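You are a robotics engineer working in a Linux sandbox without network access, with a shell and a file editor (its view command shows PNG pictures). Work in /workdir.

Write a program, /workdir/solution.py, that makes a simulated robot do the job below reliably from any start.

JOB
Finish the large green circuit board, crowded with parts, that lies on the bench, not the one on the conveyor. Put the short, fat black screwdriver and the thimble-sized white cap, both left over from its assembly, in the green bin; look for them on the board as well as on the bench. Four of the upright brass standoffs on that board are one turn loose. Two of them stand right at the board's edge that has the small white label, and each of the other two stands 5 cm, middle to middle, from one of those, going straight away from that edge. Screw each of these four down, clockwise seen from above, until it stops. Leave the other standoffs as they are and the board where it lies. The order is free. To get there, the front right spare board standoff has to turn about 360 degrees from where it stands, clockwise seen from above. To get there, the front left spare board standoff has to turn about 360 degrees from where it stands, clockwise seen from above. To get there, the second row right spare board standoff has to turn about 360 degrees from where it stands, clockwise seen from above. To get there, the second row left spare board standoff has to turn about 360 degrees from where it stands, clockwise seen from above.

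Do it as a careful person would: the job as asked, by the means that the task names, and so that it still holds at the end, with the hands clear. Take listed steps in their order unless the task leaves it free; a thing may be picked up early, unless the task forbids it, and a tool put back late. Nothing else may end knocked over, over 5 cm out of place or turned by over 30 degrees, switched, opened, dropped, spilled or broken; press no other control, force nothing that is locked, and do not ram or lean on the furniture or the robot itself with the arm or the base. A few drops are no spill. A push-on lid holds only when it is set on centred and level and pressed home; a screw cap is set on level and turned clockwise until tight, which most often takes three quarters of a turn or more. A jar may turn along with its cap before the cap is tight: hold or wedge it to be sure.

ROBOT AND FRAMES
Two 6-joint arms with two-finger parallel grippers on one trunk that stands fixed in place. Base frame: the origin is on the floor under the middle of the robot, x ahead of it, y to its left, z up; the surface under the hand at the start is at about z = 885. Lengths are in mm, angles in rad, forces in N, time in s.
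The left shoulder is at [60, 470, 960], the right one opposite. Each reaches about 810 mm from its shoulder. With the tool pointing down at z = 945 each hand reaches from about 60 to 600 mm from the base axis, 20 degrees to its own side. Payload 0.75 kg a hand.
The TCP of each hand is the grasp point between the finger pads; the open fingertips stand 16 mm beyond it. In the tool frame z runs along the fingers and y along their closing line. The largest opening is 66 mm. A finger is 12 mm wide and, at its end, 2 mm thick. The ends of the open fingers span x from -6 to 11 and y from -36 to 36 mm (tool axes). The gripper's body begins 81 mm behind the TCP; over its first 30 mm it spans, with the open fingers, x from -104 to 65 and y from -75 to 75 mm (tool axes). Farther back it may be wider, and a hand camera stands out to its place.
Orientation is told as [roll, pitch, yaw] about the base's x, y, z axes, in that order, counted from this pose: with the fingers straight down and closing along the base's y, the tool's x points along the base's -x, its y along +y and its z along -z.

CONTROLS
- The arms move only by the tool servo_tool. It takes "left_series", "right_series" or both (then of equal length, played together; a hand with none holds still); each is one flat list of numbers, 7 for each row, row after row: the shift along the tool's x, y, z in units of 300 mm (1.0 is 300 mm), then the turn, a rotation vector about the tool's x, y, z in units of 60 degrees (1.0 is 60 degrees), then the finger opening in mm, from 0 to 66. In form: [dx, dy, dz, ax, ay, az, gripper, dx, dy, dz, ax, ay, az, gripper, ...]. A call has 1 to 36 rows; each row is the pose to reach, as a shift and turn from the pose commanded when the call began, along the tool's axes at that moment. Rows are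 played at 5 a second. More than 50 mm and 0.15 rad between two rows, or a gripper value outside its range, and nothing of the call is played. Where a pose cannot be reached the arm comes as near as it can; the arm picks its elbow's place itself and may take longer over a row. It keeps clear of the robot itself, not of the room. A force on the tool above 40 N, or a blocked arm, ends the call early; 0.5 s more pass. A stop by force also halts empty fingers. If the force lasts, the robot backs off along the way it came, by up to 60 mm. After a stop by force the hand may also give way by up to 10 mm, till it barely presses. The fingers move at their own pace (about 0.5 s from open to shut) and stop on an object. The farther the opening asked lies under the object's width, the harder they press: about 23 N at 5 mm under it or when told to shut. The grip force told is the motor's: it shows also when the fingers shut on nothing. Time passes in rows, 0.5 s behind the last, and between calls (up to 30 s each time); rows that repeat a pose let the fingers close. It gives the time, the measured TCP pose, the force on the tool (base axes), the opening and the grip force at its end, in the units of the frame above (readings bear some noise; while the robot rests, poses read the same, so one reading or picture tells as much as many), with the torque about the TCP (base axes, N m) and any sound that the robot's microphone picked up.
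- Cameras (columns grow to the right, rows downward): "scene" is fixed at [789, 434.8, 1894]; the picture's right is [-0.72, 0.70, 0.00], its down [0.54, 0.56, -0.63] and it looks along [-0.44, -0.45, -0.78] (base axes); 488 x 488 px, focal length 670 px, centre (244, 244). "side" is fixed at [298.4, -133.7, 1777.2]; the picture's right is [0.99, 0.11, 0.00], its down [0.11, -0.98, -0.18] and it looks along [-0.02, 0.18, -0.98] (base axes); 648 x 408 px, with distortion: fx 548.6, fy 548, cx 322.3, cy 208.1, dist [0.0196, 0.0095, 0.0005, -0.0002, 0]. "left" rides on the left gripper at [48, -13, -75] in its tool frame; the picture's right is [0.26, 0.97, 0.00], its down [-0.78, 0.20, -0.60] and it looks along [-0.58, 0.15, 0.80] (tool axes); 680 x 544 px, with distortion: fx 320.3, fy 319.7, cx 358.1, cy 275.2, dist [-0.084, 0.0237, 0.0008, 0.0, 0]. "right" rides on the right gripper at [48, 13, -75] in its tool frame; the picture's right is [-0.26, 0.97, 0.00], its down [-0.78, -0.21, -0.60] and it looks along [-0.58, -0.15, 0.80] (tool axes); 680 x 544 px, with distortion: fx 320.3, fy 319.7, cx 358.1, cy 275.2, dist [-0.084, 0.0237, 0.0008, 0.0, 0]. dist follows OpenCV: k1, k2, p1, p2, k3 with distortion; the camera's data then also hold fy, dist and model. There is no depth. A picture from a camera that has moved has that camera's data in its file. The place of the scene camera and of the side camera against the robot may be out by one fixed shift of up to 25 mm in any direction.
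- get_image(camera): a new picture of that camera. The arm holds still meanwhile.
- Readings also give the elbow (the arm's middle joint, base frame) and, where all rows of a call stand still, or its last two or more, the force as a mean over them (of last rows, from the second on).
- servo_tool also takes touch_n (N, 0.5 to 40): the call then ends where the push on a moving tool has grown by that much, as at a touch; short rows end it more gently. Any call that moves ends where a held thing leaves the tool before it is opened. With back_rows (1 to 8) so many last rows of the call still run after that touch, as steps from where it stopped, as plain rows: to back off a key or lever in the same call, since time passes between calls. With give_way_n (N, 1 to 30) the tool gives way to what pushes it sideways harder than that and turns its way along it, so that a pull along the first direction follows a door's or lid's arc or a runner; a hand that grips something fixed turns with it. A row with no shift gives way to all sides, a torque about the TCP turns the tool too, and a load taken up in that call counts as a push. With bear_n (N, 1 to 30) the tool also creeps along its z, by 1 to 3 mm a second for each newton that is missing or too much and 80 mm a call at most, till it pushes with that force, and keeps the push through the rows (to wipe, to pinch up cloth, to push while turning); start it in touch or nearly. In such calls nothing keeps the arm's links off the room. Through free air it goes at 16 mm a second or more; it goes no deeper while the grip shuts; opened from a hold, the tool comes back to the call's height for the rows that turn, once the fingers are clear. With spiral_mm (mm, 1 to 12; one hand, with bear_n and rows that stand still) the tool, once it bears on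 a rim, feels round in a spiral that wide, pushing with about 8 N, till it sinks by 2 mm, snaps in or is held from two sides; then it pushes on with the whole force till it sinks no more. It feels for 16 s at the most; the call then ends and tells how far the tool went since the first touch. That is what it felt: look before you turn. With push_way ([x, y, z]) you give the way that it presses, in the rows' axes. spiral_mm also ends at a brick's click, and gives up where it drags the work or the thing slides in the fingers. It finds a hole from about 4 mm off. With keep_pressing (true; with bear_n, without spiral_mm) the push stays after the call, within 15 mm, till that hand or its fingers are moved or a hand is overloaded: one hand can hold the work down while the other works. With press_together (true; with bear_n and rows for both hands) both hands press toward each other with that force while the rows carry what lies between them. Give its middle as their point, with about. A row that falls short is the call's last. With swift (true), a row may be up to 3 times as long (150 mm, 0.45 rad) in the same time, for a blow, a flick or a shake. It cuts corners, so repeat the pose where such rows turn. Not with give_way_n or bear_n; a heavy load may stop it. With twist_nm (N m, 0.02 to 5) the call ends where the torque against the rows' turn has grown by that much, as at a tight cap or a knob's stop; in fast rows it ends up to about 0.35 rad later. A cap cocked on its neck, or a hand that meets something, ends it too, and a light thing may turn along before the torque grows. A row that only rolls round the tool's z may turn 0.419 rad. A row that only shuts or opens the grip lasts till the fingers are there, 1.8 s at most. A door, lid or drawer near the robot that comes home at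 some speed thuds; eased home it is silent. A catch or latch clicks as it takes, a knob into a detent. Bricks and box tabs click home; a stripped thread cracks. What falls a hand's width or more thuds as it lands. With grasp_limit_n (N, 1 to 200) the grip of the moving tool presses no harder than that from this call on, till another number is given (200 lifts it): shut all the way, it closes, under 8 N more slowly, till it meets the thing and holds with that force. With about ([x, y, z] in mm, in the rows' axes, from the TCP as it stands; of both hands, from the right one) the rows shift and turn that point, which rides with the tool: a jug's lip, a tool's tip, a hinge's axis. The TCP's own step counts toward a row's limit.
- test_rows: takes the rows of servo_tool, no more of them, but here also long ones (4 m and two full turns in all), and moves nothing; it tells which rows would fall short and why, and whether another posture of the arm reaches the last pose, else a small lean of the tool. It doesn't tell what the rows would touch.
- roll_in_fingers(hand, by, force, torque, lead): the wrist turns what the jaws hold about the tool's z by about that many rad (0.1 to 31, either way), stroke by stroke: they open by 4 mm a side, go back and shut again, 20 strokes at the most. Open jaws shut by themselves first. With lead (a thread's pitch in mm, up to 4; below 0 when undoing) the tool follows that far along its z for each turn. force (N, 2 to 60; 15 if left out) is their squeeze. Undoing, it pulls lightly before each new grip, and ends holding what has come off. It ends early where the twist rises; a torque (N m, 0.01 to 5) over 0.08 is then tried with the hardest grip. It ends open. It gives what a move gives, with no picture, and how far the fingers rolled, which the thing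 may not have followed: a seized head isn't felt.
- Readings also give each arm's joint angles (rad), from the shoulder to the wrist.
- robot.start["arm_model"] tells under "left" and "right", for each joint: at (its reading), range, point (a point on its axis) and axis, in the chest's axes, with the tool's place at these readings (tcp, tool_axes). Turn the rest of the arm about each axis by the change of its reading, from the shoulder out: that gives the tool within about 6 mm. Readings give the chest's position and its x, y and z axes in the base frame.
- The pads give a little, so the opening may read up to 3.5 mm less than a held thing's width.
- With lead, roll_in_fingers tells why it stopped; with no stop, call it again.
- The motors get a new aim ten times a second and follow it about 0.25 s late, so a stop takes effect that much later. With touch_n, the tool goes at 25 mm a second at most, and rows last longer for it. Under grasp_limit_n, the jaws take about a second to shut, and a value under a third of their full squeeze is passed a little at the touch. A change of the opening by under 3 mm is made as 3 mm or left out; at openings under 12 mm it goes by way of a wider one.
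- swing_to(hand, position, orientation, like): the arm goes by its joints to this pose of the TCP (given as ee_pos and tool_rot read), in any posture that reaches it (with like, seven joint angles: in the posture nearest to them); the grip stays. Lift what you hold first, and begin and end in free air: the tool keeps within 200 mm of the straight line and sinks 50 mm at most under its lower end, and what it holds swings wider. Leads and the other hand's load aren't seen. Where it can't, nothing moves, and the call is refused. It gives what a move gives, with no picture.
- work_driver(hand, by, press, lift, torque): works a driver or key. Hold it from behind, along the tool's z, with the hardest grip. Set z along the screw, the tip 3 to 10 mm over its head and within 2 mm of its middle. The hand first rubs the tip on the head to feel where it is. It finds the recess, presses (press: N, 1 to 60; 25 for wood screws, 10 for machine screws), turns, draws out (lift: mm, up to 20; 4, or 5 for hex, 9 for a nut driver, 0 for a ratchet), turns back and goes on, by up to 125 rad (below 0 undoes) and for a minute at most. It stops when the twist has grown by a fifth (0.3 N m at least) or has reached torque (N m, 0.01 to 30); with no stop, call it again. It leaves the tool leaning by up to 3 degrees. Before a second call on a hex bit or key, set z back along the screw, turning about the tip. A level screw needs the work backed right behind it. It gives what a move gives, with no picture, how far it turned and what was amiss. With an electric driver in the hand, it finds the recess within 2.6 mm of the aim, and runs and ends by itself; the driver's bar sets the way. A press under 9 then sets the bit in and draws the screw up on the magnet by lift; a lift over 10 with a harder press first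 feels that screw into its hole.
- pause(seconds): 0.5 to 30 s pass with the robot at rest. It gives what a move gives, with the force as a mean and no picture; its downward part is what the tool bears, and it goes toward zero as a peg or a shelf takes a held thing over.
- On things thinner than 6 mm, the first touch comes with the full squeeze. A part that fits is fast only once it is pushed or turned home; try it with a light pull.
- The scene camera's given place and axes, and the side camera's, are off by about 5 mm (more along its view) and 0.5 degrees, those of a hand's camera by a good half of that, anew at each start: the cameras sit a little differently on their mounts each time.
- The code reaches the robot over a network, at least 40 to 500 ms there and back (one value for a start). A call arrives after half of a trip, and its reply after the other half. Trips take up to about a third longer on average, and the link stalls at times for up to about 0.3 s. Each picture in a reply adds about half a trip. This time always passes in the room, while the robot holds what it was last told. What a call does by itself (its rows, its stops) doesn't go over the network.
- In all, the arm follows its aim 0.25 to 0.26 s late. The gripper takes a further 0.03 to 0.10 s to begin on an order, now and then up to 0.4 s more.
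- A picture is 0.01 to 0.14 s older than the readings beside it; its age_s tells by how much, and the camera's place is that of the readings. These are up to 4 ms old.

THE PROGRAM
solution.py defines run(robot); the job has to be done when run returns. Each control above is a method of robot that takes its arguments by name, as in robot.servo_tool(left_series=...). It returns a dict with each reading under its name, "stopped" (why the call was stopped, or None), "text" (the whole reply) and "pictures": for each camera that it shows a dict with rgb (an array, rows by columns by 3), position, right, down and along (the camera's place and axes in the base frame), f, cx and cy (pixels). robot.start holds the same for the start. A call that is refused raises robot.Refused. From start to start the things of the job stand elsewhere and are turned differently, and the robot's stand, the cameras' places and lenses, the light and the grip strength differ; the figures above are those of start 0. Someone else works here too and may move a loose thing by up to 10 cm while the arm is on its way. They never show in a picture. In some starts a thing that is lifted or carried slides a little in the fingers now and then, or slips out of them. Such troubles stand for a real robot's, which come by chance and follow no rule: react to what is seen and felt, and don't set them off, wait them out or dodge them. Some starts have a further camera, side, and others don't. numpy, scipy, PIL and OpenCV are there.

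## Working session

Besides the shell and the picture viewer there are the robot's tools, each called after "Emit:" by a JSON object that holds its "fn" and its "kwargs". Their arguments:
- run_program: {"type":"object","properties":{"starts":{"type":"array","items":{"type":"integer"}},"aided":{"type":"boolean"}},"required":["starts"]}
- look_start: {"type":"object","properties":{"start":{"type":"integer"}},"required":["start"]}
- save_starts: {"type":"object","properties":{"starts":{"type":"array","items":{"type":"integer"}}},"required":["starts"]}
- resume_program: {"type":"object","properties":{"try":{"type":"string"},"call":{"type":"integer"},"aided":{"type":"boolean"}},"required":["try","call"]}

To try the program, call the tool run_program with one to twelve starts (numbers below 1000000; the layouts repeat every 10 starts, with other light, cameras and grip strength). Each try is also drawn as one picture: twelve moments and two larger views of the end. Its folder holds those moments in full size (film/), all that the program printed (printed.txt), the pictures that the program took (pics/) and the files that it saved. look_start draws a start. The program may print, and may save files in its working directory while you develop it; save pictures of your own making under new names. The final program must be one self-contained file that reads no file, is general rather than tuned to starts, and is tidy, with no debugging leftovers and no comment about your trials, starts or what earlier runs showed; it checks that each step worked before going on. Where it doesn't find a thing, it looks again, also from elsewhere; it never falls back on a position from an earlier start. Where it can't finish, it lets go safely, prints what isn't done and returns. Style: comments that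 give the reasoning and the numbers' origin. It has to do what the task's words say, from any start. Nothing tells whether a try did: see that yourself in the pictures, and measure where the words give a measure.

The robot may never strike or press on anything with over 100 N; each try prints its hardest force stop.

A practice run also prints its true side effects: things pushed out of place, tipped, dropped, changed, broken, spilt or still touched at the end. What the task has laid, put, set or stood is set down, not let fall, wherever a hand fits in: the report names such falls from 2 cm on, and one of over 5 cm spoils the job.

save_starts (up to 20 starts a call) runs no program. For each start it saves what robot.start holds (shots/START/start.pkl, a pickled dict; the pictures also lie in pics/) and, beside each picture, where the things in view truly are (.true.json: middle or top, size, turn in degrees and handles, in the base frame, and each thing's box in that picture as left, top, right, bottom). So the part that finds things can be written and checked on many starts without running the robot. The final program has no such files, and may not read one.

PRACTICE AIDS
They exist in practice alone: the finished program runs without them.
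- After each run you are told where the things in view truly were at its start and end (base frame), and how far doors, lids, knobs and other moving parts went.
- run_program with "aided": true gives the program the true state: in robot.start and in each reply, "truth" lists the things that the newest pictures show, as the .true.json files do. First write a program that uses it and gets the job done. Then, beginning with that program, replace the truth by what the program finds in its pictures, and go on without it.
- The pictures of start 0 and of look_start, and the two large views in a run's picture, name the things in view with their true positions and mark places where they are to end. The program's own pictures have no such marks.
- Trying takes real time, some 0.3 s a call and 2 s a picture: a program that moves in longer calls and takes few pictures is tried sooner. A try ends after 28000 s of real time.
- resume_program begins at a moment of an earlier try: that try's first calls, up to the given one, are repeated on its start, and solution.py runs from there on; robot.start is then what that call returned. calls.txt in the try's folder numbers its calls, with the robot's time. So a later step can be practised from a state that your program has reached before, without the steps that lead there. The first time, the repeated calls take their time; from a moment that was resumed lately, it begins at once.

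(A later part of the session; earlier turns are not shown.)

```bash
cd /workdir && cat src/f_job.py
```

```text
# ========================================================================================================== the job

# Each loose standoff, and the hand's heading on the board (degrees) amid a stroke. These headings keep the sweep of
# the fingers farthest from the parts beside it.
LOOSE = {"front right": (0, 90), "second row right": (2, 90), "front left": (1, 75), "second row left": (3, -100)}
STROKE = np.radians(60)  # a sixth of a turn, so that the fingers find the flats of the hexagon again
# Where a standoff's top is held (tool frame): 5.5 mm deep, which keeps the fingertips above the parts round it.
HOLD = np.array([1.2, 0.0, 11.0])
CARRY = BIN_RIM + 12.0   # things are carried just clear of the bin's rim, so that one that slips does not fall far
RELAY = 0.8              # the cost of the extra release and grasp when a thing goes from hand to hand by the bench


class Job:
    """What is known of the bench, and the steps of the job. One arm works at a time while the other is parked."""

    def __init__(self, robot):
        self.arms = Arm(robot, "left"), Arm(robot, "right")
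        self.board = self.bin = None
        self.places, self.views, self.strokes = {}, [], dict.fromkeys(LOOSE, 0)
        self.touched, self.retry, self.undone = set(), 0, []

    # ---- looking

    def nearest(self, point):
        return min(self.arms, key=lambda arm: norm(point[:2] - arm.shoulder()[:2]))

    def other(self, arm):
        return self.arms[1 - self.arms.index(arm)]

    def look_at(self, arm, point, distance, roll=0.0, lean=0.0, back=0.0):
        """Takes a picture with the fingers wide open. A step that is done over gets its pictures from a new angle."""
        self.other(arm).park()
        roll += 0.25 * self.retry * (-1) ** self.retry
        arm.travel(*arm.vantage(np.append(point[:2], BENCH + 20), distance, roll, lean, back))
        if arm.grip != OPEN:
            arm.fingers(OPEN)
        self.views.append(arm.look())
        return self.views[-1]

    def sweep(self, arms):
        """Overlapping views of all the bench that the arms reach; then all again, closer and turned."""
        for roll, distance in ((0.0, 230), (0.9, 170)):
            for arm in arms:
                for x, y in ((330, 220), (330, 60), (470, 80), (470, 250), (360, 400)):
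                    yield self.look_at(arm, np.array([x, y * arm.outward]), distance, roll * arm.outward)

    def find_board(self):
        first = [arm.start_view for arm in self.arms if self.board is None]
        for view in itertools.chain(first, self.sweep(self.arms)):
            match = recognise_board(view)
            if match:
                self.board = match[0]
                return
        raise Trouble("the circuit board was not found")

    def check_board(self):
        """Looks for the board afresh, in case it has moved by more than follow_board can tell."""
        view = self.look_at(self.nearest(self.board.xy), self.board.xy, 200, back=35)
        match = recognise_board(view)
        if match:
            self.board = (follow_board(view, match[0]) or match)[0]

    def calibrate(self, arm):
        """Calibrates an arm and its camera on the standoffs.

        The stations (spot on the board, distance, roll, lean) differ so that each joint moves and its error shows.
        Five do as a rule; more are added until three views with 15 standoffs in all agree, to match the 15 unknowns.
        """
        views, side, arm.sightings = [], arm.outward, []
        stations = [((-40, 0), 170, 0.0, 0.2), ((-50, 0), 140, 1.0, 0.1), ((-60, -30), 110, -0.7, 0.0),
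                    ((-40, 200), 190, 0.6, 0.0), ((0, 20), 120, 0.3, 0.6),
                    ((-70, 40), 200, -0.4, 0.0), ((0, 60), 200, 1.3, 0.3), ((-90, 0), 130, 0.4, 0.3)]
        for (u, v), distance, roll, lean in stations:
            view = self.look_at(arm, self.board.world([u, v * side, 0]), distance, roll * side, lean)
            views.append(view)
            tops = standoff_tops(self.board)
            if arm.sightings:
                which, pixels = pair_up(view, tops, find_rings(view, self.board.xy, 160), 6.0)
            else:
                _, which, pixels = recognise_board(view) or (None, [], None)
            if len(which):
                arm.sightings.append((view, tops[which], pixels))
                arm.calibrate()
            if len(views) < 5 or not arm.sightings:
                continue
            arm.find_fingers(views)
            arm.sightings = [(view, points[miss < 2.5], pixels[miss < 2.5])
                             for (view, points, pixels), miss in zip(arm.sightings, arm.calibrate())]
            counts = [len(miss) for miss in arm.calibrate()]
            if sum(count >= 3 for count in counts) >= 3 and sum(counts) >= 15:
                for view in self.views:
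                    view.arm.place_camera(view)
                return
        raise Trouble(f"the {arm.side} hand's camera could not be calibrated on the board")

    def survey(self):
        for arm in self.arms:
            arm.anchor()
        self.find_board()
        for arm in self.arms:
            self.calibrate(arm)

    # ---- standoffs

    def sight_standoff(self, arm, index):
        """A new view, and the standoff's top by it, or None."""
        view = arm.look()
        self.board, top = follow_board(view, self.board, index) or (self.board, None)
        return view, top

    def straddle(self, arm, index, yaw):
        """Sets the open fingers round a standoff, aimed from 1 cm above it. Gives the pose for the strokes.

        Opened to 14 mm they pass its corners with 3 mm to spare and stay inside the parts round it.
        """
        top = standoff_tops(self.board)[index]
        out = top - arm.shoulder()
        R = attitude(self.board.yaw + yaw)
        # At the end of its reach the hand leans outward a little, and the heading yields to the wrist's range.
        while arm.stretch(top - R @ HOLD, R) > REACH - 17 and R[2, 2] < -0.9:
            R = turn(0.01 * np.cross(out, UP) / norm(out[:2])) @ R
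        for _ in range(60):
            if arm.joints_for(top, R) is None:
                R = R @ turn([0, 0, 0.05])
        arm.travel(top - 45 * R[:, 2], R)
        arm.fingers(14.0)
        arm.ease_down(top - 27 * R[:, 2], R)
        _, top = self.sight_standoff(arm, index)
        if top is None:
            arm.rise(SAFE)
            self.survey()
            raise Trouble("the standoff was not where it should be")
        arm.ease_down(top - R @ HOLD, R)
        _, closer = self.sight_standoff(arm, index)
        return (top if closer is None else closer) - R @ HOLD, R

    def stroke(self, arm, goal, R, angle):
        """Grips, turns clockwise, lets go and turns back. The opening tells that the 6 to 7 mm of brass were held.

        The board lies loose, and the hard grip that roll_in_fingers ends with would spin it. 15 N turn a loose
        standoff easily, but ride over the corners of a tight one.
        """
        off = arm.pose()[0] - goal
        if norm(off[:2]) > 1.3 or not -1.5 < off[2] < 2.0:
            arm.ease_down(goal, R, 1.0)
        held = 5.0 < arm.fingers(0.0, 15.0) < 9.0 and not arm.roll(angle) and 5.0 < arm.opening() < 9.0
        arm.fingers(14.0)
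        if not held:
            raise Trouble("the standoff was not held through the stroke")
        arm.roll(turn_vector(arm.pose(arm.aim)[1].T @ R)[2])

    def screw_down(self, name):
        """Turns a standoff until it stops. The joints' friction hides that twist, so the camera has to tell.

        Seven strokes make the turn, with one to spare for what is lost in taking hold. After each of them the hexagon
        looks as before, so half strokes follow: they change it by 30 degrees while it still turns. Under 12 is a stop.
        """
        def angle():
            view, top = self.sight_standoff(arm, index)
            return hexagon_angle(view, goal + R @ HOLD if top is None else top)

        index, yaw = LOOSE[name]
        arm = self.nearest(standoff_tops(self.board)[index])
        self.other(arm).park()
        goal, R = self.straddle(arm, index, np.radians(yaw) + STROKE / 2)
        while self.strokes[name] < 7:
            self.stroke(arm, goal, R, STROKE)
            self.strokes[name] += 1
        after = angle()
        for _ in range(12):
            self.stroke(arm, goal, R, STROKE / 2)
            before, after = after, angle()
            if np.cos(6 * (after - before)) > np.cos(6 * np.radians(12)):
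                break
        else:
            self.undone.append(f"the {name} standoff was turned well past one turn, but its stop could not be seen")
        arm.rise(STANDOFF_TOP + 45)

    # ---- finding loose things

    def floor(self, point):
        """The height of what a thing lies on there: the bin's floor, the 2 mm thick board or the bench."""
        point = np.append(point[:2], 0)
        if self.in_bin(point):
            return BIN_FLOOR
        return BENCH + (2.0 if np.all(np.abs(self.board.local(point)[:2]) < BOARD_HALF) else 0.0)

    def reachable(self, points):
        """740 mm is REACH and what the steepest lean adds to it."""
        return np.min([norm(points[..., :2] - arm.shoulder()[:2]) for arm in self.arms], 0) < 740

    def in_bin(self, points):
        return self.bin is not None and bool(np.all(np.abs(self.bin.local(points)[..., :2]) < BIN_FLOOR_HALF + 3))

    def obstacles(self, but):
        boxes = boxes_at(self.board, BOARD_PARTS) + boxes_at(self.bin, BIN_WALLS)
        for thing, place in self.places.items():
            if thing is not but:
                boxes += boxes_at(place, thing.boxes())
        return boxes

    def search(self, spot, last, distance, sure):
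        """Where a thing is now, or None. Only a new, close view of it that scores over `sure` counts.

        Leads come from its last place, from a wide view round that (someone may have moved it by 10 cm), from the
        views at hand, and at last from a sweep of the bench. Each place gets two looks, from different angles.
        """
        def look(xy, distance, roll):
            arm = self.nearest(xy)
            return spot(self.look_at(arm, xy, distance, roll * arm.outward, back=0.35 * (distance - 100)), self)

        def leads():
            if last is not None:
                yield last
                yield look(last.xy, 230, 0.5)
            seen = [found for found in (spot(view, self) for view in self.views[-16:]) if found]
            yield from sorted(seen, key=lambda found: -found.score)
            for view in self.sweep(self.arms[::-1]):
                yield spot(view, self)

        tried = []
        for lead in leads():
            while lead:
                visits = sum(norm(lead.xy - xy) < 25 for xy in tried)
                if visits > 1:
                    break
                tried.append(lead.xy)
                lead = look(lead.xy, distance, 0.8 * visits)
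                # Far off the middle of the view the place is poor: it is then only a lead for the next look.
                if lead and lead.score > sure and norm(lead.xy - tried[-1]) < 40:
                    return lead
        return None

    def find_bin(self):
        """From 210 mm the whole bin fits in the picture."""
        found = self.search(spot_bin, self.bin, 210, 0.45)
        if found is None:
            raise Trouble("the green bin was not found")
        self.bin = found

    def find(self, thing):
        place = self.search(thing.spot, self.places.get(thing), 120, 0.42)
        if place is None:
            raise Trouble(f"the {thing.name} was not found")
        self.places[thing] = place
        return place

    # ---- choosing the way to the bin

    def grasp_for(self, arm, thing, lean):
        place = self.places[thing]
        return plan_grasp(arm, thing, place, self.floor(place.xy), self.obstacles(thing), lean)

    def bin_spot(self, arm, grip):
        """The cap may go anywhere on the bin's floor. The screwdriver goes lengthwise, toward one end to leave room."""
        if grip.thing.round:
            spots, yaws = itertools.product(range(-52, 53, 8), range(-24, 25, 12)), np.arange(0, 360, 30)
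        else:
            spots, yaws = [(-17, 0), (17, 0)], np.add.outer([0, 180], [0, -12, 12, -24, 24]).ravel()
        boxes, yaws = self.obstacles(grip.thing), self.bin.yaw + np.radians(yaws)
        return cheapest(plan_release(arm, grip, self.bin.world([u, v, 0]), yaws, BIN_FLOOR, boxes) for u, v in spots)

    def free_bench(self, points):
        """Which points some view has shown as bare bench, bright and colourless: not cord, floor or conveyor."""
        free = np.zeros(points.shape[:2], bool)
        for view in self.views:
            colour = sample(view.image, view.project(points))
            free |= (colour.min(2) > 0.6) & (colour.min(2) > 0.82 * colour.max(2))
        return free

    def relay_spot(self, giver, taker, grip):
        """A release on the bare bench from where the other hand can take the thing on, or None.

        A spot needs 28 mm of room for handle and fingers. The 80 that are least beyond 540 mm, which an upright hand
        reaches with ease, are planned in full. The taker has to lean less than the giver, as it must go on to the bin.
        """
        thing, boxes = grip.thing, self.obstacles(grip.thing)
        step = 4.0
        points = grid([400, 0], 300, step, BENCH)
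        room = step * cv2.distanceTransform(self.free_bench(points).astype(np.uint8), cv2.DIST_L2, 3)
        options = []
        for spot in points[::3, ::3][room[::3, ::3] > 28]:
            far = [norm((spot - arm.shoulder())[:2]) for arm in (giver, taker)]
            if far[0] < 705 and far[1] < 650:
                options.append((max(far[0] - 540, 0) + max(far[1] - 540, 0), spot))
        best = None
        for _, spot in sorted(options, key=lambda option: option[0])[:80]:
            out = spot - giver.shoulder()
            for yaw in np.arctan2(out[1], out[0]) + np.radians([0, -25, 25, -50, 50]):
                plan = plan_release(giver, grip, spot, [yaw], BENCH, boxes)
                if plan is None or (best and plan[0] + RELAY >= best[0]):
                    continue
                cost, p, R = plan
                place = grip.laid(p, R)
                # A thing may roll or shift as it is let go, so 25 mm of room round it are worth having.
                cells = np.round((place.world(thing.balls[:, :3])[:, :2] - points[0, 0, :2]) / step).astype(int)
                margin = (room[tuple(np.clip(cells, 0, len(room) - 1).T)] - thing.balls[:, 3]).min()
                take = plan_grasp(taker, thing, place, BENCH, boxes, room=25.0) if margin > 8 else None
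                if take:
                    best = cheapest([best, (cost + RELAY + take[0] + 0.02 * max(25 - margin, 0), p, R)])
        return best

    def destination(self, arm, grip):
        """Where to set a held thing down: in the bin, or for the other hand if that one gets there more easily."""
        plan = self.bin_spot(arm, grip)
        if arm is self.nearest(self.bin.xy) or (plan and plan[0] < RELAY):
            return plan
        return cheapest([plan, self.relay_spot(arm, self.other(arm), grip)])

    def route(self, thing):
        """The arm, and the least lean for its grasp, that make grasp and release together cheapest.

        A thing has to be set down much as it was taken, so a bin that asks for a leaning hand asks for a leaning grasp.
        """
        place, best, tried = self.places[thing], None, set()
        for lean, arm in itertools.product(np.radians([0, 14, 23, 32]), self.arms):
            grasp = self.grasp_for(arm, thing, lean)
            # Planning a release is slow; it is skipped where a gain of 0.2 is out of the question.
            if grasp is None or grasp[0] in tried or (best and grasp[0] + 0.2 >= best[0]):
                continue
            tried.add(grasp[0])
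            grip = Grip(thing, place, self.floor(place.xy), *grasp[1:], thing.width[1] - 4)
            onward = self.bin_spot(arm, grip) if lean else self.destination(arm, grip)
            best = cheapest([best, onward and (grasp[0] + onward[0], arm, lean)])
        if best is None:
            raise Trouble(f"neither hand can bring the {thing.name} to the bin")
        return best[1:]

    # ---- moving loose things

    def holds(self, arm, thing):
        return arm.grip == 0 and thing.width[0] < arm.opening() < thing.width[1]

    def pick(self, arm, thing, lean):
        """Takes hold of a thing, aimed by a last view from 55 mm above the grasp.

        In that posture the errors of camera and fingers are the same and cancel. If the thing shows up more than
        8 mm or 18 degrees from where it was expected, the view is taken again from above its new place.
        """
        self.other(arm).park()
        for _ in range(4):
            plan = self.grasp_for(arm, thing, lean)
            if plan is None:
                raise Trouble(f"the {thing.name} is out of the {arm.side} hand's reach")
            _, p, R = plan
            arm.travel(arm.within_reach(p + 75 * UP, R), R)
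            if arm.grip != OPEN:
                arm.fingers(OPEN)
            arm.move(arm.within_reach(p + 55 * UP, R), R)
            view = arm.look()
            self.board = (follow_board(view, self.board) or [self.board])[0]
            expected, place = self.places[thing], thing.spot(view, self)
            if place is None:
                raise Trouble(f"the {thing.name} is no longer where it was")
            self.places[thing] = place
            if norm(place.xy - expected.xy) < 8 and (thing.round or np.cos(place.yaw - expected.yaw) > 0.95):
                break
        else:
            raise Trouble(f"the {thing.name} does not keep its place")
        _, p, R = self.grasp_for(arm, thing, lean) or plan
        arm.fingers(thing.opening)
        self.touched.add(thing)
        arm.move(arm.within_reach(p + 36 * UP, R), R)
        arm.ease_down(p, R)
        arm.fingers(0.0, thing.force)
        if not self.holds(arm, thing):
            raise Trouble(f"the fingers missed the {thing.name}")
        return Grip(thing, place, self.floor(place.xy), *arm.pose(), arm.opening())

    def carry(self, arm, grip, p, R):
        """Brings a held thing over a pose, with its lowest point at CARRY whichever way the hand is turned."""
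        z = CARRY - min(-TIP, *((grip.body @ way[2] - grip.thing.balls[:, 3]).min() for way in (R, arm.pose()[1])))
        arm.rise(z)
        arm.move(arm.within_reach(np.append(p[:2], z), R), R, step=15.0)
        if not self.holds(arm, grip.thing):
            raise Trouble(f"the {grip.thing.name} slipped out of the fingers")

    def set_down(self, arm, grip, p, R):
        self.places[grip.thing] = grip.laid(p, R)
        arm.ease_down(p, R, 2.0)
        arm.fingers(min(arm.opening() + RELEASE, OPEN))
        arm.rise(BIN_RIM + 35)

    def bring(self, arm, grip):
        plan = self.destination(arm, grip)
        if plan is None:
            raise Trouble(f"there is no room to set the {grip.thing.name} down")
        _, p, R = plan
        self.carry(arm, grip, p, R)
        if self.in_bin(p + R @ grip.middle) and not bin_in_place(arm.look(), self):
            raise Trouble("the bin is no longer where it was")
        self.set_down(arm, grip, p, R)

    def stow(self, thing):
        """Moves a thing until new views show all of it in the bin. With a relay that takes two trips; three may go."""
        if self.retry:
            self.check_board()
        for trips in itertools.count():
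            self.find_bin()
            if self.in_bin(self.find(thing).world(thing.balls[:, :3])):
                return
            if trips == 3:
                raise Trouble(f"the {thing.name} does not come to lie in the bin")
            arm, lean = self.route(thing)
            grip = self.pick(arm, thing, lean)
            try:
                self.bring(arm, grip)
            except Exception:
                self.put_back(arm, grip)
                raise

    # ---- recovering

    def put_back(self, arm, grip):
        """Returns a thing to where it was taken, if it is still held. Failing that, it is lowered until it touches.

        10 N tell a touch from the usual changes in friction. A thing that was lost is first sought under the hand.
        """
        if self.holds(arm, grip.thing):
            with contextlib.suppress(Trouble):
                self.carry(arm, grip, *grip.source)
                self.set_down(arm, grip, *grip.source)
                return
        p, R = arm.pose()
        self.places[grip.thing] = grip.laid(p, R)
        if self.holds(arm, grip.thing):
            arm.move(arm.within_reach(np.append(p[:2], grip.source[0][2]), R), R, step=4.0, touch_n=10.0)

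    def let_go(self):
        """Opens shut fingers, lifts the hands off the work, and anchors an arm whose move was stopped."""
        for arm in self.arms:
            if arm.grip == 0:
                arm.fingers(min(arm.opening() + RELEASE, OPEN))
            arm.rise(BIN_RIM + 35)
            if arm.adrift:
                arm.park()
                arm.anchor()

    def withdraw(self):
        for arm in self.arms:
            arm.park()

    def attempt(self, task, step, *arguments, tries=5):
        """Repeats a step until it works, letting go in between. A step with no task named may fail unreported.

        A fit that breaks down on an odd picture is trouble like any other: the next picture may be better.
        """
        for self.retry in range(tries):
            try:
                if self.retry:
                    print(f"Trying again to {task}, as {reason}.")
                    self.let_go()
                step(*arguments)
                return True
            except (Trouble, ValueError, cv2.error) as trouble:
                reason = trouble
        if task:
            self.undone.append(f"could not {task}: {reason}")
        with contextlib.suppress(Trouble):
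            self.let_go()
        return False


def run(robot):
    job = Job(robot)
    if job.attempt("survey the bench", job.survey):
        for name in LOOSE:
            job.attempt(f"screw down the {name} standoff", job.screw_down, name)
        # The screwdriver goes first, as it needs most of the bin; the cap is sought beforehand so as not to be hit.
        job.attempt(None, job.find, CAP, tries=1)
        for thing in (SCREWDRIVER, CAP):
            job.attempt(f"put the {thing.name} in the bin", job.stow, thing)
    job.attempt("take the hands clear", job.withdraw)
    for item in job.undone:
        print(f"Not done: {item}.")
    if not job.undone:
        print("All four standoffs are screwed down; the screwdriver and the cap are in the bin.")
```

Emit:
{"fn": "run_program", "kwargs": {"starts": [230,341,452,563,674,785,896,907,1018,1129]}}

```text
start 230: the program ran to its end; ended at 566 s after 333 calls; force stops 0; side effects: none; picture: runs/025_start230/film.png
truly, at the start (base frame, mm): stubby screwdriver middle [460.0, 70.0, 903.0], turned -90.0 degrees; green pass bin top [353.0, -125.0, 888.0], turned 13.0 degrees; front right spare board standoff middle [311.0, -8.0, 903.0], turned to 1080.0 degrees (shut 0.0, open 1440.0); front left spare board standoff middle [314.0, 147.0, 903.0], turned to 1080.0 degrees (shut 0.0, open 1440.0); second row right spare board standoff middle [364.0, -6.0, 903.0], turned to 1080.0 degrees (shut 0.0, open 1440.0); second row left spare board standoff middle [364.0, 152.0, 903.0], turned to 1080.0 degrees (shut 0.0, open 1440.0); white dust cap middle [493.0, -75.0, 894.0], turned 72.0 degrees; green pass bin middle [354.0, -125.0, 907.0], turned 13.0 degrees; left edge near spare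 board standoff middle [406.0, 208.0, 902.0], turned to 1440.0 degrees (shut 0.0, open 1440.0); third row left spare board standoff middle [414.0, 150.0, 902.0], turned to 1440.0 degrees (shut 0.0, open 1440.0); second row middle spare board standoff middle [341.0, 64.0, 902.0], turned to 1440.0 degrees (shut 0.0, open 1440.0); left edge far spare board standoff middle [447.0, 208.0, 902.0], turned to 1440.0 degrees (shut 0.0, open 1440.0); spare circuit board middle [430.0, 100.0, 902.0], turned -90.0 degrees; third row right spare board standoff middle [418.0, 64.0, 902.0], turned to 1440.0 degrees (shut 0.0, open 1440.0); rear left spare board standoff middle [529.0, 143.0, 902.0], turned to 1440.0 degrees (shut 0.0, open 1440.0); rear right spare board standoff middle [532.0, -8.0, 902.0], turned to 1440.0 degrees (shut 0.0, open 1440.0)
truly, at the end (base frame, mm): stubby screwdriver middle [356.0, -128.0, 904.0], turned 20.0 degrees; green pass bin top [353.0, -125.0, 888.0], turned 13.0 degrees; front right spare board standoff middle [304.0, -9.0, 902.0], turned to 1440.0 degrees (shut 0.0, open 1440.0); front left spare board standoff middle [310.0, 145.0, 902.0], turned to 1440.0 degrees (shut 0.0, open 1440.0); second row right spare board standoff middle [357.0, -9.0, 902.0], turned to 1440.0 degrees (shut 0.0, open 1440.0); second row left spare board standoff middle [360.0, 149.0, 902.0], turned to 1440.0 degrees (shut 0.0, open 1440.0); white dust cap middle [383.0, -94.0, 897.0], turned 127.0 degrees; left edge near spare board standoff middle [404.0, 204.0, 902.0], turned to 1440.0 degrees (shut 0.0, open 1440.0); left edge far spare board standoff middle [445.0, 203.0, 902.0], turned to 1440.0 degrees (shut 0.0, open 1440.0); green pass bin middle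 [354.0, -125.0, 907.0], turned 13.0 degrees; third row left spare board standoff middle [411.0, 146.0, 902.0], turned to 1440.0 degrees (shut 0.0, open 1440.0); second row middle spare board standoff middle [335.0, 62.0, 902.0], turned to 1440.0 degrees (shut 0.0, open 1440.0); spare circuit board middle [425.0, 95.0, 902.0], turned -91.0 degrees; third row right spare board standoff middle [412.0, 60.0, 902.0], turned to 1440.0 degrees (shut 0.0, open 1440.0); rear left spare board standoff middle [525.0, 136.0, 902.0], turned to 1440.0 degrees (shut 0.0, open 1440.0); amber standoff driver middle [623.0, 380.0, 913.0], turned -180.0 degrees
truly, parts that move: front right spare board standoff turns from 0 (shut) to 1440 (open) degrees: 1080 at the start, 1080 to 1440 on the way, 1440 at the end; front left spare board standoff turns from 0 (shut) to 1440 (open) degrees: 1080 at the start, 1080 to 1440 on the way, 1440 at the end; second row right spare board standoff turns from 0 (shut) to 1440 (open) degrees: 1080 at the start, 1080 to 1440 on the way, 1440 at the end; second row left spare board standoff turns from 0 (shut) to 1440 (open) degrees: 1080 at the start, 1079.9 to 1440 on the way, 1440 at the end; left edge near spare board standoff turns from 0 (shut) to 1440 (open) degrees: 1440 at the start, 1440 to 1440 on the way, 1440 at the end; third row left spare board standoff turns from 0 (shut) to 1440 (open) degrees: 1440 at the start, 1440 to 1440 on the way, 1440 at the end; second row middle spare board standoff turns from 0 (shut) to 1440 (open) degrees: 1440 at the start, 1440 to 1440 on the way, 1440 at the end; left edge far spare board standoff turns from 0 (shut) to 1440 (open) degrees: 1440 at the start, 1440 to 1440 on the way, 1440 at the end
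All four standoffs are screwed down; the screwdriver and the cap are in the bin.

start 341: the program ran to its end; ended at 657 s after 350 calls; force stops 0; side effects: none; picture: runs/025_start341/film.png
truly, at the start (base frame, mm): stubby screwdriver middle [410.0, 120.0, 903.0], turned -90.0 degrees; green pass bin top [376.0, -181.0, 888.0], turned 87.0 degrees; front right spare board standoff middle [261.0, 42.0, 903.0], turned to 1080.0 degrees (shut 0.0, open 1440.0); front left spare board standoff middle [264.0, 197.0, 903.0], turned to 1080.0 degrees (shut 0.0, open 1440.0); second row right spare board standoff middle [314.0, 44.0, 903.0], turned to 1080.0 degrees (shut 0.0, open 1440.0); second row left spare board standoff middle [314.0, 202.0, 903.0], turned to 1080.0 degrees (shut 0.0, open 1440.0); white dust cap middle [429.0, 8.0, 894.0], turned 172.0 degrees; third row left spare board standoff middle [364.0, 200.0, 902.0], turned to 1440.0 degrees (shut 0.0, open 1440.0); second row middle spare board standoff middle [291.0, 114.0, 902.0], turned to 1440.0 degrees (shut 0.0, open 1440.0); third row right spare board standoff middle [368.0, 114.0, 902.0], turned to 1440.0 degrees (shut 0.0, open 1440.0); spare circuit board middle [380.0, 150.0, 902.0], turned -90.0 degrees; left edge near spare board standoff middle [356.0, 258.0, 902.0], turned to 1440.0 degrees (shut 0.0, open 1440.0); left edge far spare board standoff middle [397.0, 258.0, 902.0], turned to 1440.0 degrees (shut 0.0, open 1440.0); green pass bin middle [376.0, -180.0, 907.0], turned 87.0 degrees; rear left spare board standoff middle [479.0, 193.0, 902.0], turned to 1440.0 degrees (shut 0.0, open 1440.0); rear right spare board standoff middle [482.0, 42.0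, 902.0], turned to 1440.0 degrees (shut 0.0, open 1440.0)
truly, at the end (base frame, mm): stubby screwdriver middle [376.0, -198.0, 904.0], turned -91.0 degrees; green pass bin top [376.0, -181.0, 888.0], turned 87.0 degrees; front right spare board standoff middle [258.0, 47.0, 902.0], turned to 1440.0 degrees (shut 0.0, open 1440.0); front left spare board standoff middle [262.0, 202.0, 902.0], turned to 1440.0 degrees (shut 0.0, open 1440.0); second row right spare board standoff middle [311.0, 48.0, 902.0], turned to 1440.0 degrees (shut 0.0, open 1440.0); second row left spare board standoff middle [313.0, 206.0, 902.0], turned to 1440.0 degrees (shut 0.0, open 1440.0); white dust cap middle [378.0, -130.0, 897.0], turned -146.0 degrees; left edge near spare board standoff middle [355.0, 262.0, 902.0], turned to 1440.0 degrees (shut 0.0, open 1440.0); left edge far spare board standoff middle [396.0, 261.0, 902.0], turned to 1440.0 degrees (shut 0.0, open 1440.0); third row left spare board standoff middle [363.0, 204.0, 902.0], turned to 1440.0 degrees (shut 0.0, open 1440.0); green pass bin middle [376.0, -180.0, 907.0], turned 87.0 degrees; spare circuit board middle [378.0, 153.0, 902.0], turned -91.0 degrees; second row middle spare board standoff middle [289.0, 118.0, 902.0], turned to 1440.0 degrees (shut 0.0, open 1440.0); third row right spare board standoff middle [366.0, 118.0, 902.0], turned to 1440.0 degrees (shut 0.0, open 1440.0); rear left spare board standoff middle [477.0, 196.0, 902.0], turned to 1440.0 degrees (shut 0.0, open 1440.0); amber standoff driver middle [573.0, 430.0, 913.0], turned 180.0 degrees
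truly, parts that move: front right spare board standoff turns from 0 (shut) to 1440 (open) degrees: 1080 at the start, 1080 to 1440 on the way, 1440 at the end; front left spare board standoff turns from 0 (shut) to 1440 (open) degrees: 1080 at the start, 1080 to 1440 on the way, 1440 at the end; second row right spare board standoff turns from 0 (shut) to 1440 (open) degrees: 1080 at the start, 1080 to 1440 on the way, 1440 at the end; second row left spare board standoff turns from 0 (shut) to 1440 (open) degrees: 1080 at the start, 1079.9 to 1440 on the way, 1440 at the end; third row left spare board standoff turns from 0 (shut) to 1440 (open) degrees: 1440 at the start, 1440 to 1440 on the way, 1440 at the end; second row middle spare board standoff turns from 0 (shut) to 1440 (open) degrees: 1440 at the start, 1440 to 1440 on the way, 1440 at the end; third row right spare board standoff turns from 0 (shut) to 1440 (open) degrees: 1440 at the start, 1440 to 1440 on the way, 1440 at the end; left edge near spare board standoff turns from 0 (shut) to 1440 (open) degrees: 1440 at the start, 1440 to 1440 on the way, 1440 at the end
All four standoffs are screwed down; the screwdriver and the cap are in the bin.

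start 452: the program ran to its end; ended at 664 s after 359 calls; force stops 0; side effects: none; picture: runs/025_start452/film.png
truly, at the start (base frame, mm): stubby screwdriver middle [460.0, 70.0, 903.0], turned -90.0 degrees; green pass bin top [384.0, -114.0, 888.0], turned -92.0 degrees; front right spare board standoff middle [311.0, -8.0, 903.0], turned to 1080.0 degrees (shut 0.0, open 1440.0); front left spare board standoff middle [314.0, 147.0, 903.0], turned to 1080.0 degrees (shut 0.0, open 1440.0); second row right spare board standoff middle [364.0, -6.0, 903.0], turned to 1080.0 degrees (shut 0.0, open 1440.0); second row left spare board standoff middle [364.0, 152.0, 903.0], turned to 1080.0 degrees (shut 0.0, open 1440.0); white dust cap middle [523.0, -93.0, 894.0], turned 19.0 degrees; left edge near spare board standoff middle [406.0, 208.0, 902.0], turned to 1440.0 degrees (shut 0.0, open 1440.0); third row left spare board standoff middle [414.0, 150.0, 902.0], turned to 1440.0 degrees (shut 0.0, open 1440.0); second row middle spare board standoff middle [341.0, 64.0, 902.0], turned to 1440.0 degrees (shut 0.0, open 1440.0); green pass bin middle [384.0, -115.0, 907.0], turned -92.0 degrees; left edge far spare board standoff middle [447.0, 208.0, 902.0], turned to 1440.0 degrees (shut 0.0, open 1440.0); spare circuit board middle [430.0, 100.0, 902.0], turned -90.0 degrees; third row right spare board standoff middle [418.0, 64.0, 902.0], turned to 1440.0 degrees (shut 0.0, open 1440.0); rear left spare board standoff middle [529.0, 143.0, 902.0], turned to 1440.0 degrees (shut 0.0, open 1440.0); rear right spare board standoff middle [532.0, -8.0, 902.0], turned to 1440.0 degrees (shut 0.0, open 1440.0)
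truly, at the end (base frame, mm): stubby screwdriver middle [387.0, -111.0, 904.0], turned -88.0 degrees; green pass bin top [384.0, -114.0, 888.0], turned -92.0 degrees; front right spare board standoff middle [314.0, -9.0, 902.0], turned to 1440.0 degrees (shut 0.0, open 1440.0); front left spare board standoff middle [317.0, 145.0, 902.0], turned to 1440.0 degrees (shut 0.0, open 1440.0); second row right spare board standoff middle [367.0, -8.0, 902.0], turned to 1440.0 degrees (shut 0.0, open 1440.0); second row left spare board standoff middle [367.0, 150.0, 902.0], turned to 1440.0 degrees (shut 0.0, open 1440.0); white dust cap middle [407.0, -150.0, 897.0], turned -28.0 degrees; left edge near spare board standoff middle [409.0, 207.0, 902.0], turned to 1440.0 degrees (shut 0.0, open 1440.0); left edge far spare board standoff middle [450.0, 207.0, 902.0], turned to 1440.0 degrees (shut 0.0, open 1440.0); third row left spare board standoff middle [417.0, 149.0, 902.0], turned to 1440.0 degrees (shut 0.0, open 1440.0); green pass bin middle [384.0, -115.0, 907.0], turned -92.0 degrees; second row middle spare board standoff middle [344.0, 62.0, 902.0], turned to 1440.0 degrees (shut 0.0, open 1440.0); spare circuit board middle [433.0, 99.0, 902.0], turned -90.0 degrees; third row right spare board standoff middle [421.0, 63.0, 902.0], turned to 1440.0 degrees (shut 0.0, open 1440.0); amber standoff driver middle [623.0, 380.0, 913.0], turned -180.0 degrees; driver spindle middle [605.0, 495.0, 916.0], slid to -0.0 (shut 0.0, open 8.0)
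truly, parts that move: front right spare board standoff turns from 0 (shut) to 1440 (open) degrees: 1080 at the start, 1080 to 1440 on the way, 1440 at the end; front left spare board standoff turns from 0 (shut) to 1440 (open) degrees: 1080 at the start, 1080 to 1440 on the way, 1440 at the end; second row right spare board standoff turns from 0 (shut) to 1440 (open) degrees: 1080 at the start, 1080 to 1440 on the way, 1440 at the end; second row left spare board standoff turns from 0 (shut) to 1440 (open) degrees: 1080 at the start, 1080 to 1440 on the way, 1440 at the end; left edge near spare board standoff turns from 0 (shut) to 1440 (open) degrees: 1440 at the start, 1440 to 1440 on the way, 1440 at the end; third row left spare board standoff turns from 0 (shut) to 1440 (open) degrees: 1440 at the start, 1440 to 1440 on the way, 1440 at the end; second row middle spare board standoff turns from 0 (shut) to 1440 (open) degrees: 1440 at the start, 1440 to 1440 on the way, 1440 at the end; left edge far spare board standoff turns from 0 (shut) to 1440 (open) degrees: 1440 at the start, 1440 to 1440 on the way, 1440 at the end
All four standoffs are screwed down; the screwdriver and the cap are in the bin.

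start 563: the program ran to its end; ended at 645 s after 337 calls; force stops 0; side effects: none; picture: runs/025_start563/film.png
truly, at the start (base frame, mm): stubby screwdriver middle [410.0, 20.0, 903.0], turned -90.0 degrees; green pass bin top [282.0, -257.0, 888.0], turned 111.0 degrees; front right spare board standoff middle [261.0, -58.0, 903.0], turned to 1080.0 degrees (shut 0.0, open 1440.0); front left spare board standoff middle [264.0, 97.0, 903.0], turned to 1080.0 degrees (shut 0.0, open 1440.0); second row right spare board standoff middle [314.0, -56.0, 903.0], turned to 1080.0 degrees (shut 0.0, open 1440.0); second row left spare board standoff middle [314.0, 102.0, 903.0], turned to 1080.0 degrees (shut 0.0, open 1440.0); white dust cap middle [472.0, -130.0, 894.0], turned 65.0 degrees; green pass bin middle [281.0, -256.0, 907.0], turned 111.0 degrees; third row left spare board standoff middle [364.0, 100.0, 902.0], turned to 1440.0 degrees (shut 0.0, open 1440.0); second row middle spare board standoff middle [291.0, 14.0, 902.0], turned to 1440.0 degrees (shut 0.0, open 1440.0); left edge near spare board standoff middle [356.0, 158.0, 902.0], turned to 1440.0 degrees (shut 0.0, open 1440.0); spare circuit board middle [380.0, 50.0, 902.0], turned -90.0 degrees; third row right spare board standoff middle [368.0, 14.0, 902.0], turned to 1440.0 degrees (shut 0.0, open 1440.0); left edge far spare board standoff middle [397.0, 158.0, 902.0], turned to 1440.0 degrees (shut 0.0, open 1440.0); rear right spare board standoff middle [482.0, -58.0, 902.0], turned to 1440.0 degrees (shut 0.0, open 1440.0); rear left spare board standoff middle [479.0, 93.0, 902.0], turned to 1440.0 degrees (shut 0.0, open 1440.0)
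truly, at the end (base frame, mm): stubby screwdriver middle [284.0, -265.0, 904.0], turned 111.0 degrees; green pass bin top [282.0, -257.0, 888.0], turned 111.0 degrees; front right spare board standoff middle [261.0, -56.0, 902.0], turned to 1440.0 degrees (shut 0.0, open 1440.0); front left spare board standoff middle [264.0, 99.0, 902.0], turned to 1440.0 degrees (shut 0.0, open 1440.0); second row right spare board standoff middle [314.0, -54.0, 902.0], turned to 1440.0 degrees (shut 0.0, open 1440.0); second row left spare board standoff middle [314.0, 104.0, 902.0], turned to 1440.0 degrees (shut 0.0, open 1440.0); white dust cap middle [250.0, -239.0, 897.0], turned -151.0 degrees; green pass bin middle [282.0, -255.0, 907.0], turned 111.0 degrees; left edge near spare board standoff middle [357.0, 159.0, 902.0], turned to 1440.0 degrees (shut 0.0, open 1440.0); left edge far spare board standoff middle [398.0, 159.0, 902.0], turned to 1440.0 degrees (shut 0.0, open 1440.0); third row left spare board standoff middle [365.0, 101.0, 902.0], turned to 1440.0 degrees (shut 0.0, open 1440.0); amber standoff driver middle [573.0, 330.0, 913.0], turned -180.0 degrees; driver spindle middle [555.0, 445.0, 916.0], slid to -0.0 (shut 0.0, open 8.0); hexagon socket middle [555.0, 469.0, 916.0], turned to 0.0 degrees (shut 0.0, open 360.0); spare circuit board middle [380.0, 51.0, 902.0], turned -90.0 degrees; rear left spare board standoff middle [479.0, 94.0, 902.0], turned to 1440.0 degrees (shut 0.0, open 1440.0)
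truly, parts that move: front right spare board standoff turns from 0 (shut) to 1440 (open) degrees: 1080 at the start, 1080 to 1440 on the way, 1440 at the end; front left spare board standoff turns from 0 (shut) to 1440 (open) degrees: 1080 at the start, 1080 to 1440 on the way, 1440 at the end; second row right spare board standoff turns from 0 (shut) to 1440 (open) degrees: 1080 at the start, 1080 to 1440 on the way, 1440 at the end; second row left spare board standoff turns from 0 (shut) to 1440 (open) degrees: 1080 at the start, 1080 to 1440 on the way, 1440 at the end; third row left spare board standoff turns from 0 (shut) to 1440 (open) degrees: 1440 at the start, 1440 to 1440 on the way, 1440 at the end; second row middle spare board standoff turns from 0 (shut) to 1440 (open) degrees: 1440 at the start, 1440 to 1440 on the way, 1440 at the end; left edge near spare board standoff turns from 0 (shut) to 1440 (open) degrees: 1440 at the start, 1440 to 1440 on the way, 1440 at the end; third row right spare board standoff turns from 0 (shut) to 1440 (open) degrees: 1440 at the start, 1440 to 1440 on the way, 1440 at the end
All four standoffs are screwed down; the screwdriver and the cap are in the bin.

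start 674: the program ran to its end; ended at 573 s after 349 calls; force stops 0; side effects: none; picture: runs/025_start674/film.png
truly, at the start (base frame, mm): stubby screwdriver middle [460.0, 120.0, 903.0], turned -90.0 degrees; green pass bin top [426.0, -162.0, 888.0], turned -156.0 degrees; front right spare board standoff middle [311.0, 42.0, 903.0], turned to 1080.0 degrees (shut 0.0, open 1440.0); front left spare board standoff middle [314.0, 197.0, 903.0], turned to 1080.0 degrees (shut 0.0, open 1440.0); second row right spare board standoff middle [364.0, 44.0, 903.0], turned to 1080.0 degrees (shut 0.0, open 1440.0); second row left spare board standoff middle [364.0, 202.0, 903.0], turned to 1080.0 degrees (shut 0.0, open 1440.0); white dust cap middle [478.0, 4.0, 894.0], turned -76.0 degrees; green pass bin middle [425.0, -163.0, 907.0], turned -156.0 degrees; second row middle spare board standoff middle [341.0, 114.0, 902.0], turned to 1440.0 degrees (shut 0.0, open 1440.0); third row left spare board standoff middle [414.0, 200.0, 902.0], turned to 1440.0 degrees (shut 0.0, open 1440.0); left edge near spare board standoff middle [406.0, 258.0, 902.0], turned to 1440.0 degrees (shut 0.0, open 1440.0); spare circuit board middle [430.0, 150.0, 902.0], turned -90.0 degrees; third row right spare board standoff middle [418.0, 114.0, 902.0], turned to 1440.0 degrees (shut 0.0, open 1440.0); left edge far spare board standoff middle [447.0, 258.0, 902.0], turned to 1440.0 degrees (shut 0.0, open 1440.0); rear right spare board standoff middle [532.0, 42.0, 902.0], turned to 1440.0 degrees (shut 0.0, open 1440.0); rear left spare board standoff middle [529.0, 193.0, 902.0], turned to 1440.0 degrees (shut 0.0, open 1440.0)
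truly, at the end (base frame, mm): stubby screwdriver middle [412.0, -171.0, 904.0], turned -156.0 degrees; green pass bin top [426.0, -162.0, 888.0], turned -156.0 degrees; front right spare board standoff middle [311.0, 43.0, 902.0], turned to 1440.0 degrees (shut 0.0, open 1440.0); front left spare board standoff middle [315.0, 197.0, 902.0], turned to 1440.0 degrees (shut 0.0, open 1440.0); second row right spare board standoff middle [364.0, 44.0, 902.0], turned to 1440.0 degrees (shut 0.0, open 1440.0); second row left spare board standoff middle [365.0, 202.0, 902.0], turned to 1440.0 degrees (shut 0.0, open 1440.0); white dust cap middle [476.0, -142.0, 897.0], turned -107.0 degrees; left edge near spare board standoff middle [407.0, 258.0, 902.0], turned to 1440.0 degrees (shut 0.0, open 1440.0); left edge far spare board standoff middle [448.0, 257.0, 902.0], turned to 1440.0 degrees (shut 0.0, open 1440.0); third row left spare board standoff middle [415.0, 200.0, 902.0], turned to 1440.0 degrees (shut 0.0, open 1440.0); second row middle spare board standoff middle [342.0, 114.0, 902.0], turned to 1440.0 degrees (shut 0.0, open 1440.0); spare circuit board middle [431.0, 150.0, 902.0], turned -90.0 degrees; green pass bin middle [425.0, -163.0, 907.0], turned -156.0 degrees; third row right spare board standoff middle [419.0, 114.0, 902.0], turned to 1440.0 degrees (shut 0.0, open 1440.0); rear left spare board standoff middle [530.0, 193.0, 902.0], turned to 1440.0 degrees (shut 0.0, open 1440.0); amber standoff driver middle [623.0, 430.0, 913.0], turned -180.0 degrees
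truly, parts that move: front right spare board standoff turns from 0 (shut) to 1440 (open) degrees: 1080 at the start, 1080 to 1440 on the way, 1440 at the end; front left spare board standoff turns from 0 (shut) to 1440 (open) degrees: 1080 at the start, 1080 to 1440 on the way, 1440 at the end; second row right spare board standoff turns from 0 (shut) to 1440 (open) degrees: 1080 at the start, 1080 to 1440 on the way, 1440 at the end; second row left spare board standoff turns from 0 (shut) to 1440 (open) degrees: 1080 at the start, 1079.7 to 1440 on the way, 1440 at the end; second row middle spare board standoff turns from 0 (shut) to 1440 (open) degrees: 1440 at the start, 1440 to 1440 on the way, 1440 at the end; third row left spare board standoff turns from 0 (shut) to 1440 (open) degrees: 1440 at the start, 1440 to 1440 on the way, 1440 at the end; left edge near spare board standoff turns from 0 (shut) to 1440 (open) degrees: 1440 at the start, 1440 to 1440 on the way, 1440 at the end; third row right spare board standoff turns from 0 (shut) to 1440 (open) degrees: 1440 at the start, 1440 to 1440 on the way, 1440 at the end
All four standoffs are screwed down; the screwdriver and the cap are in the bin.

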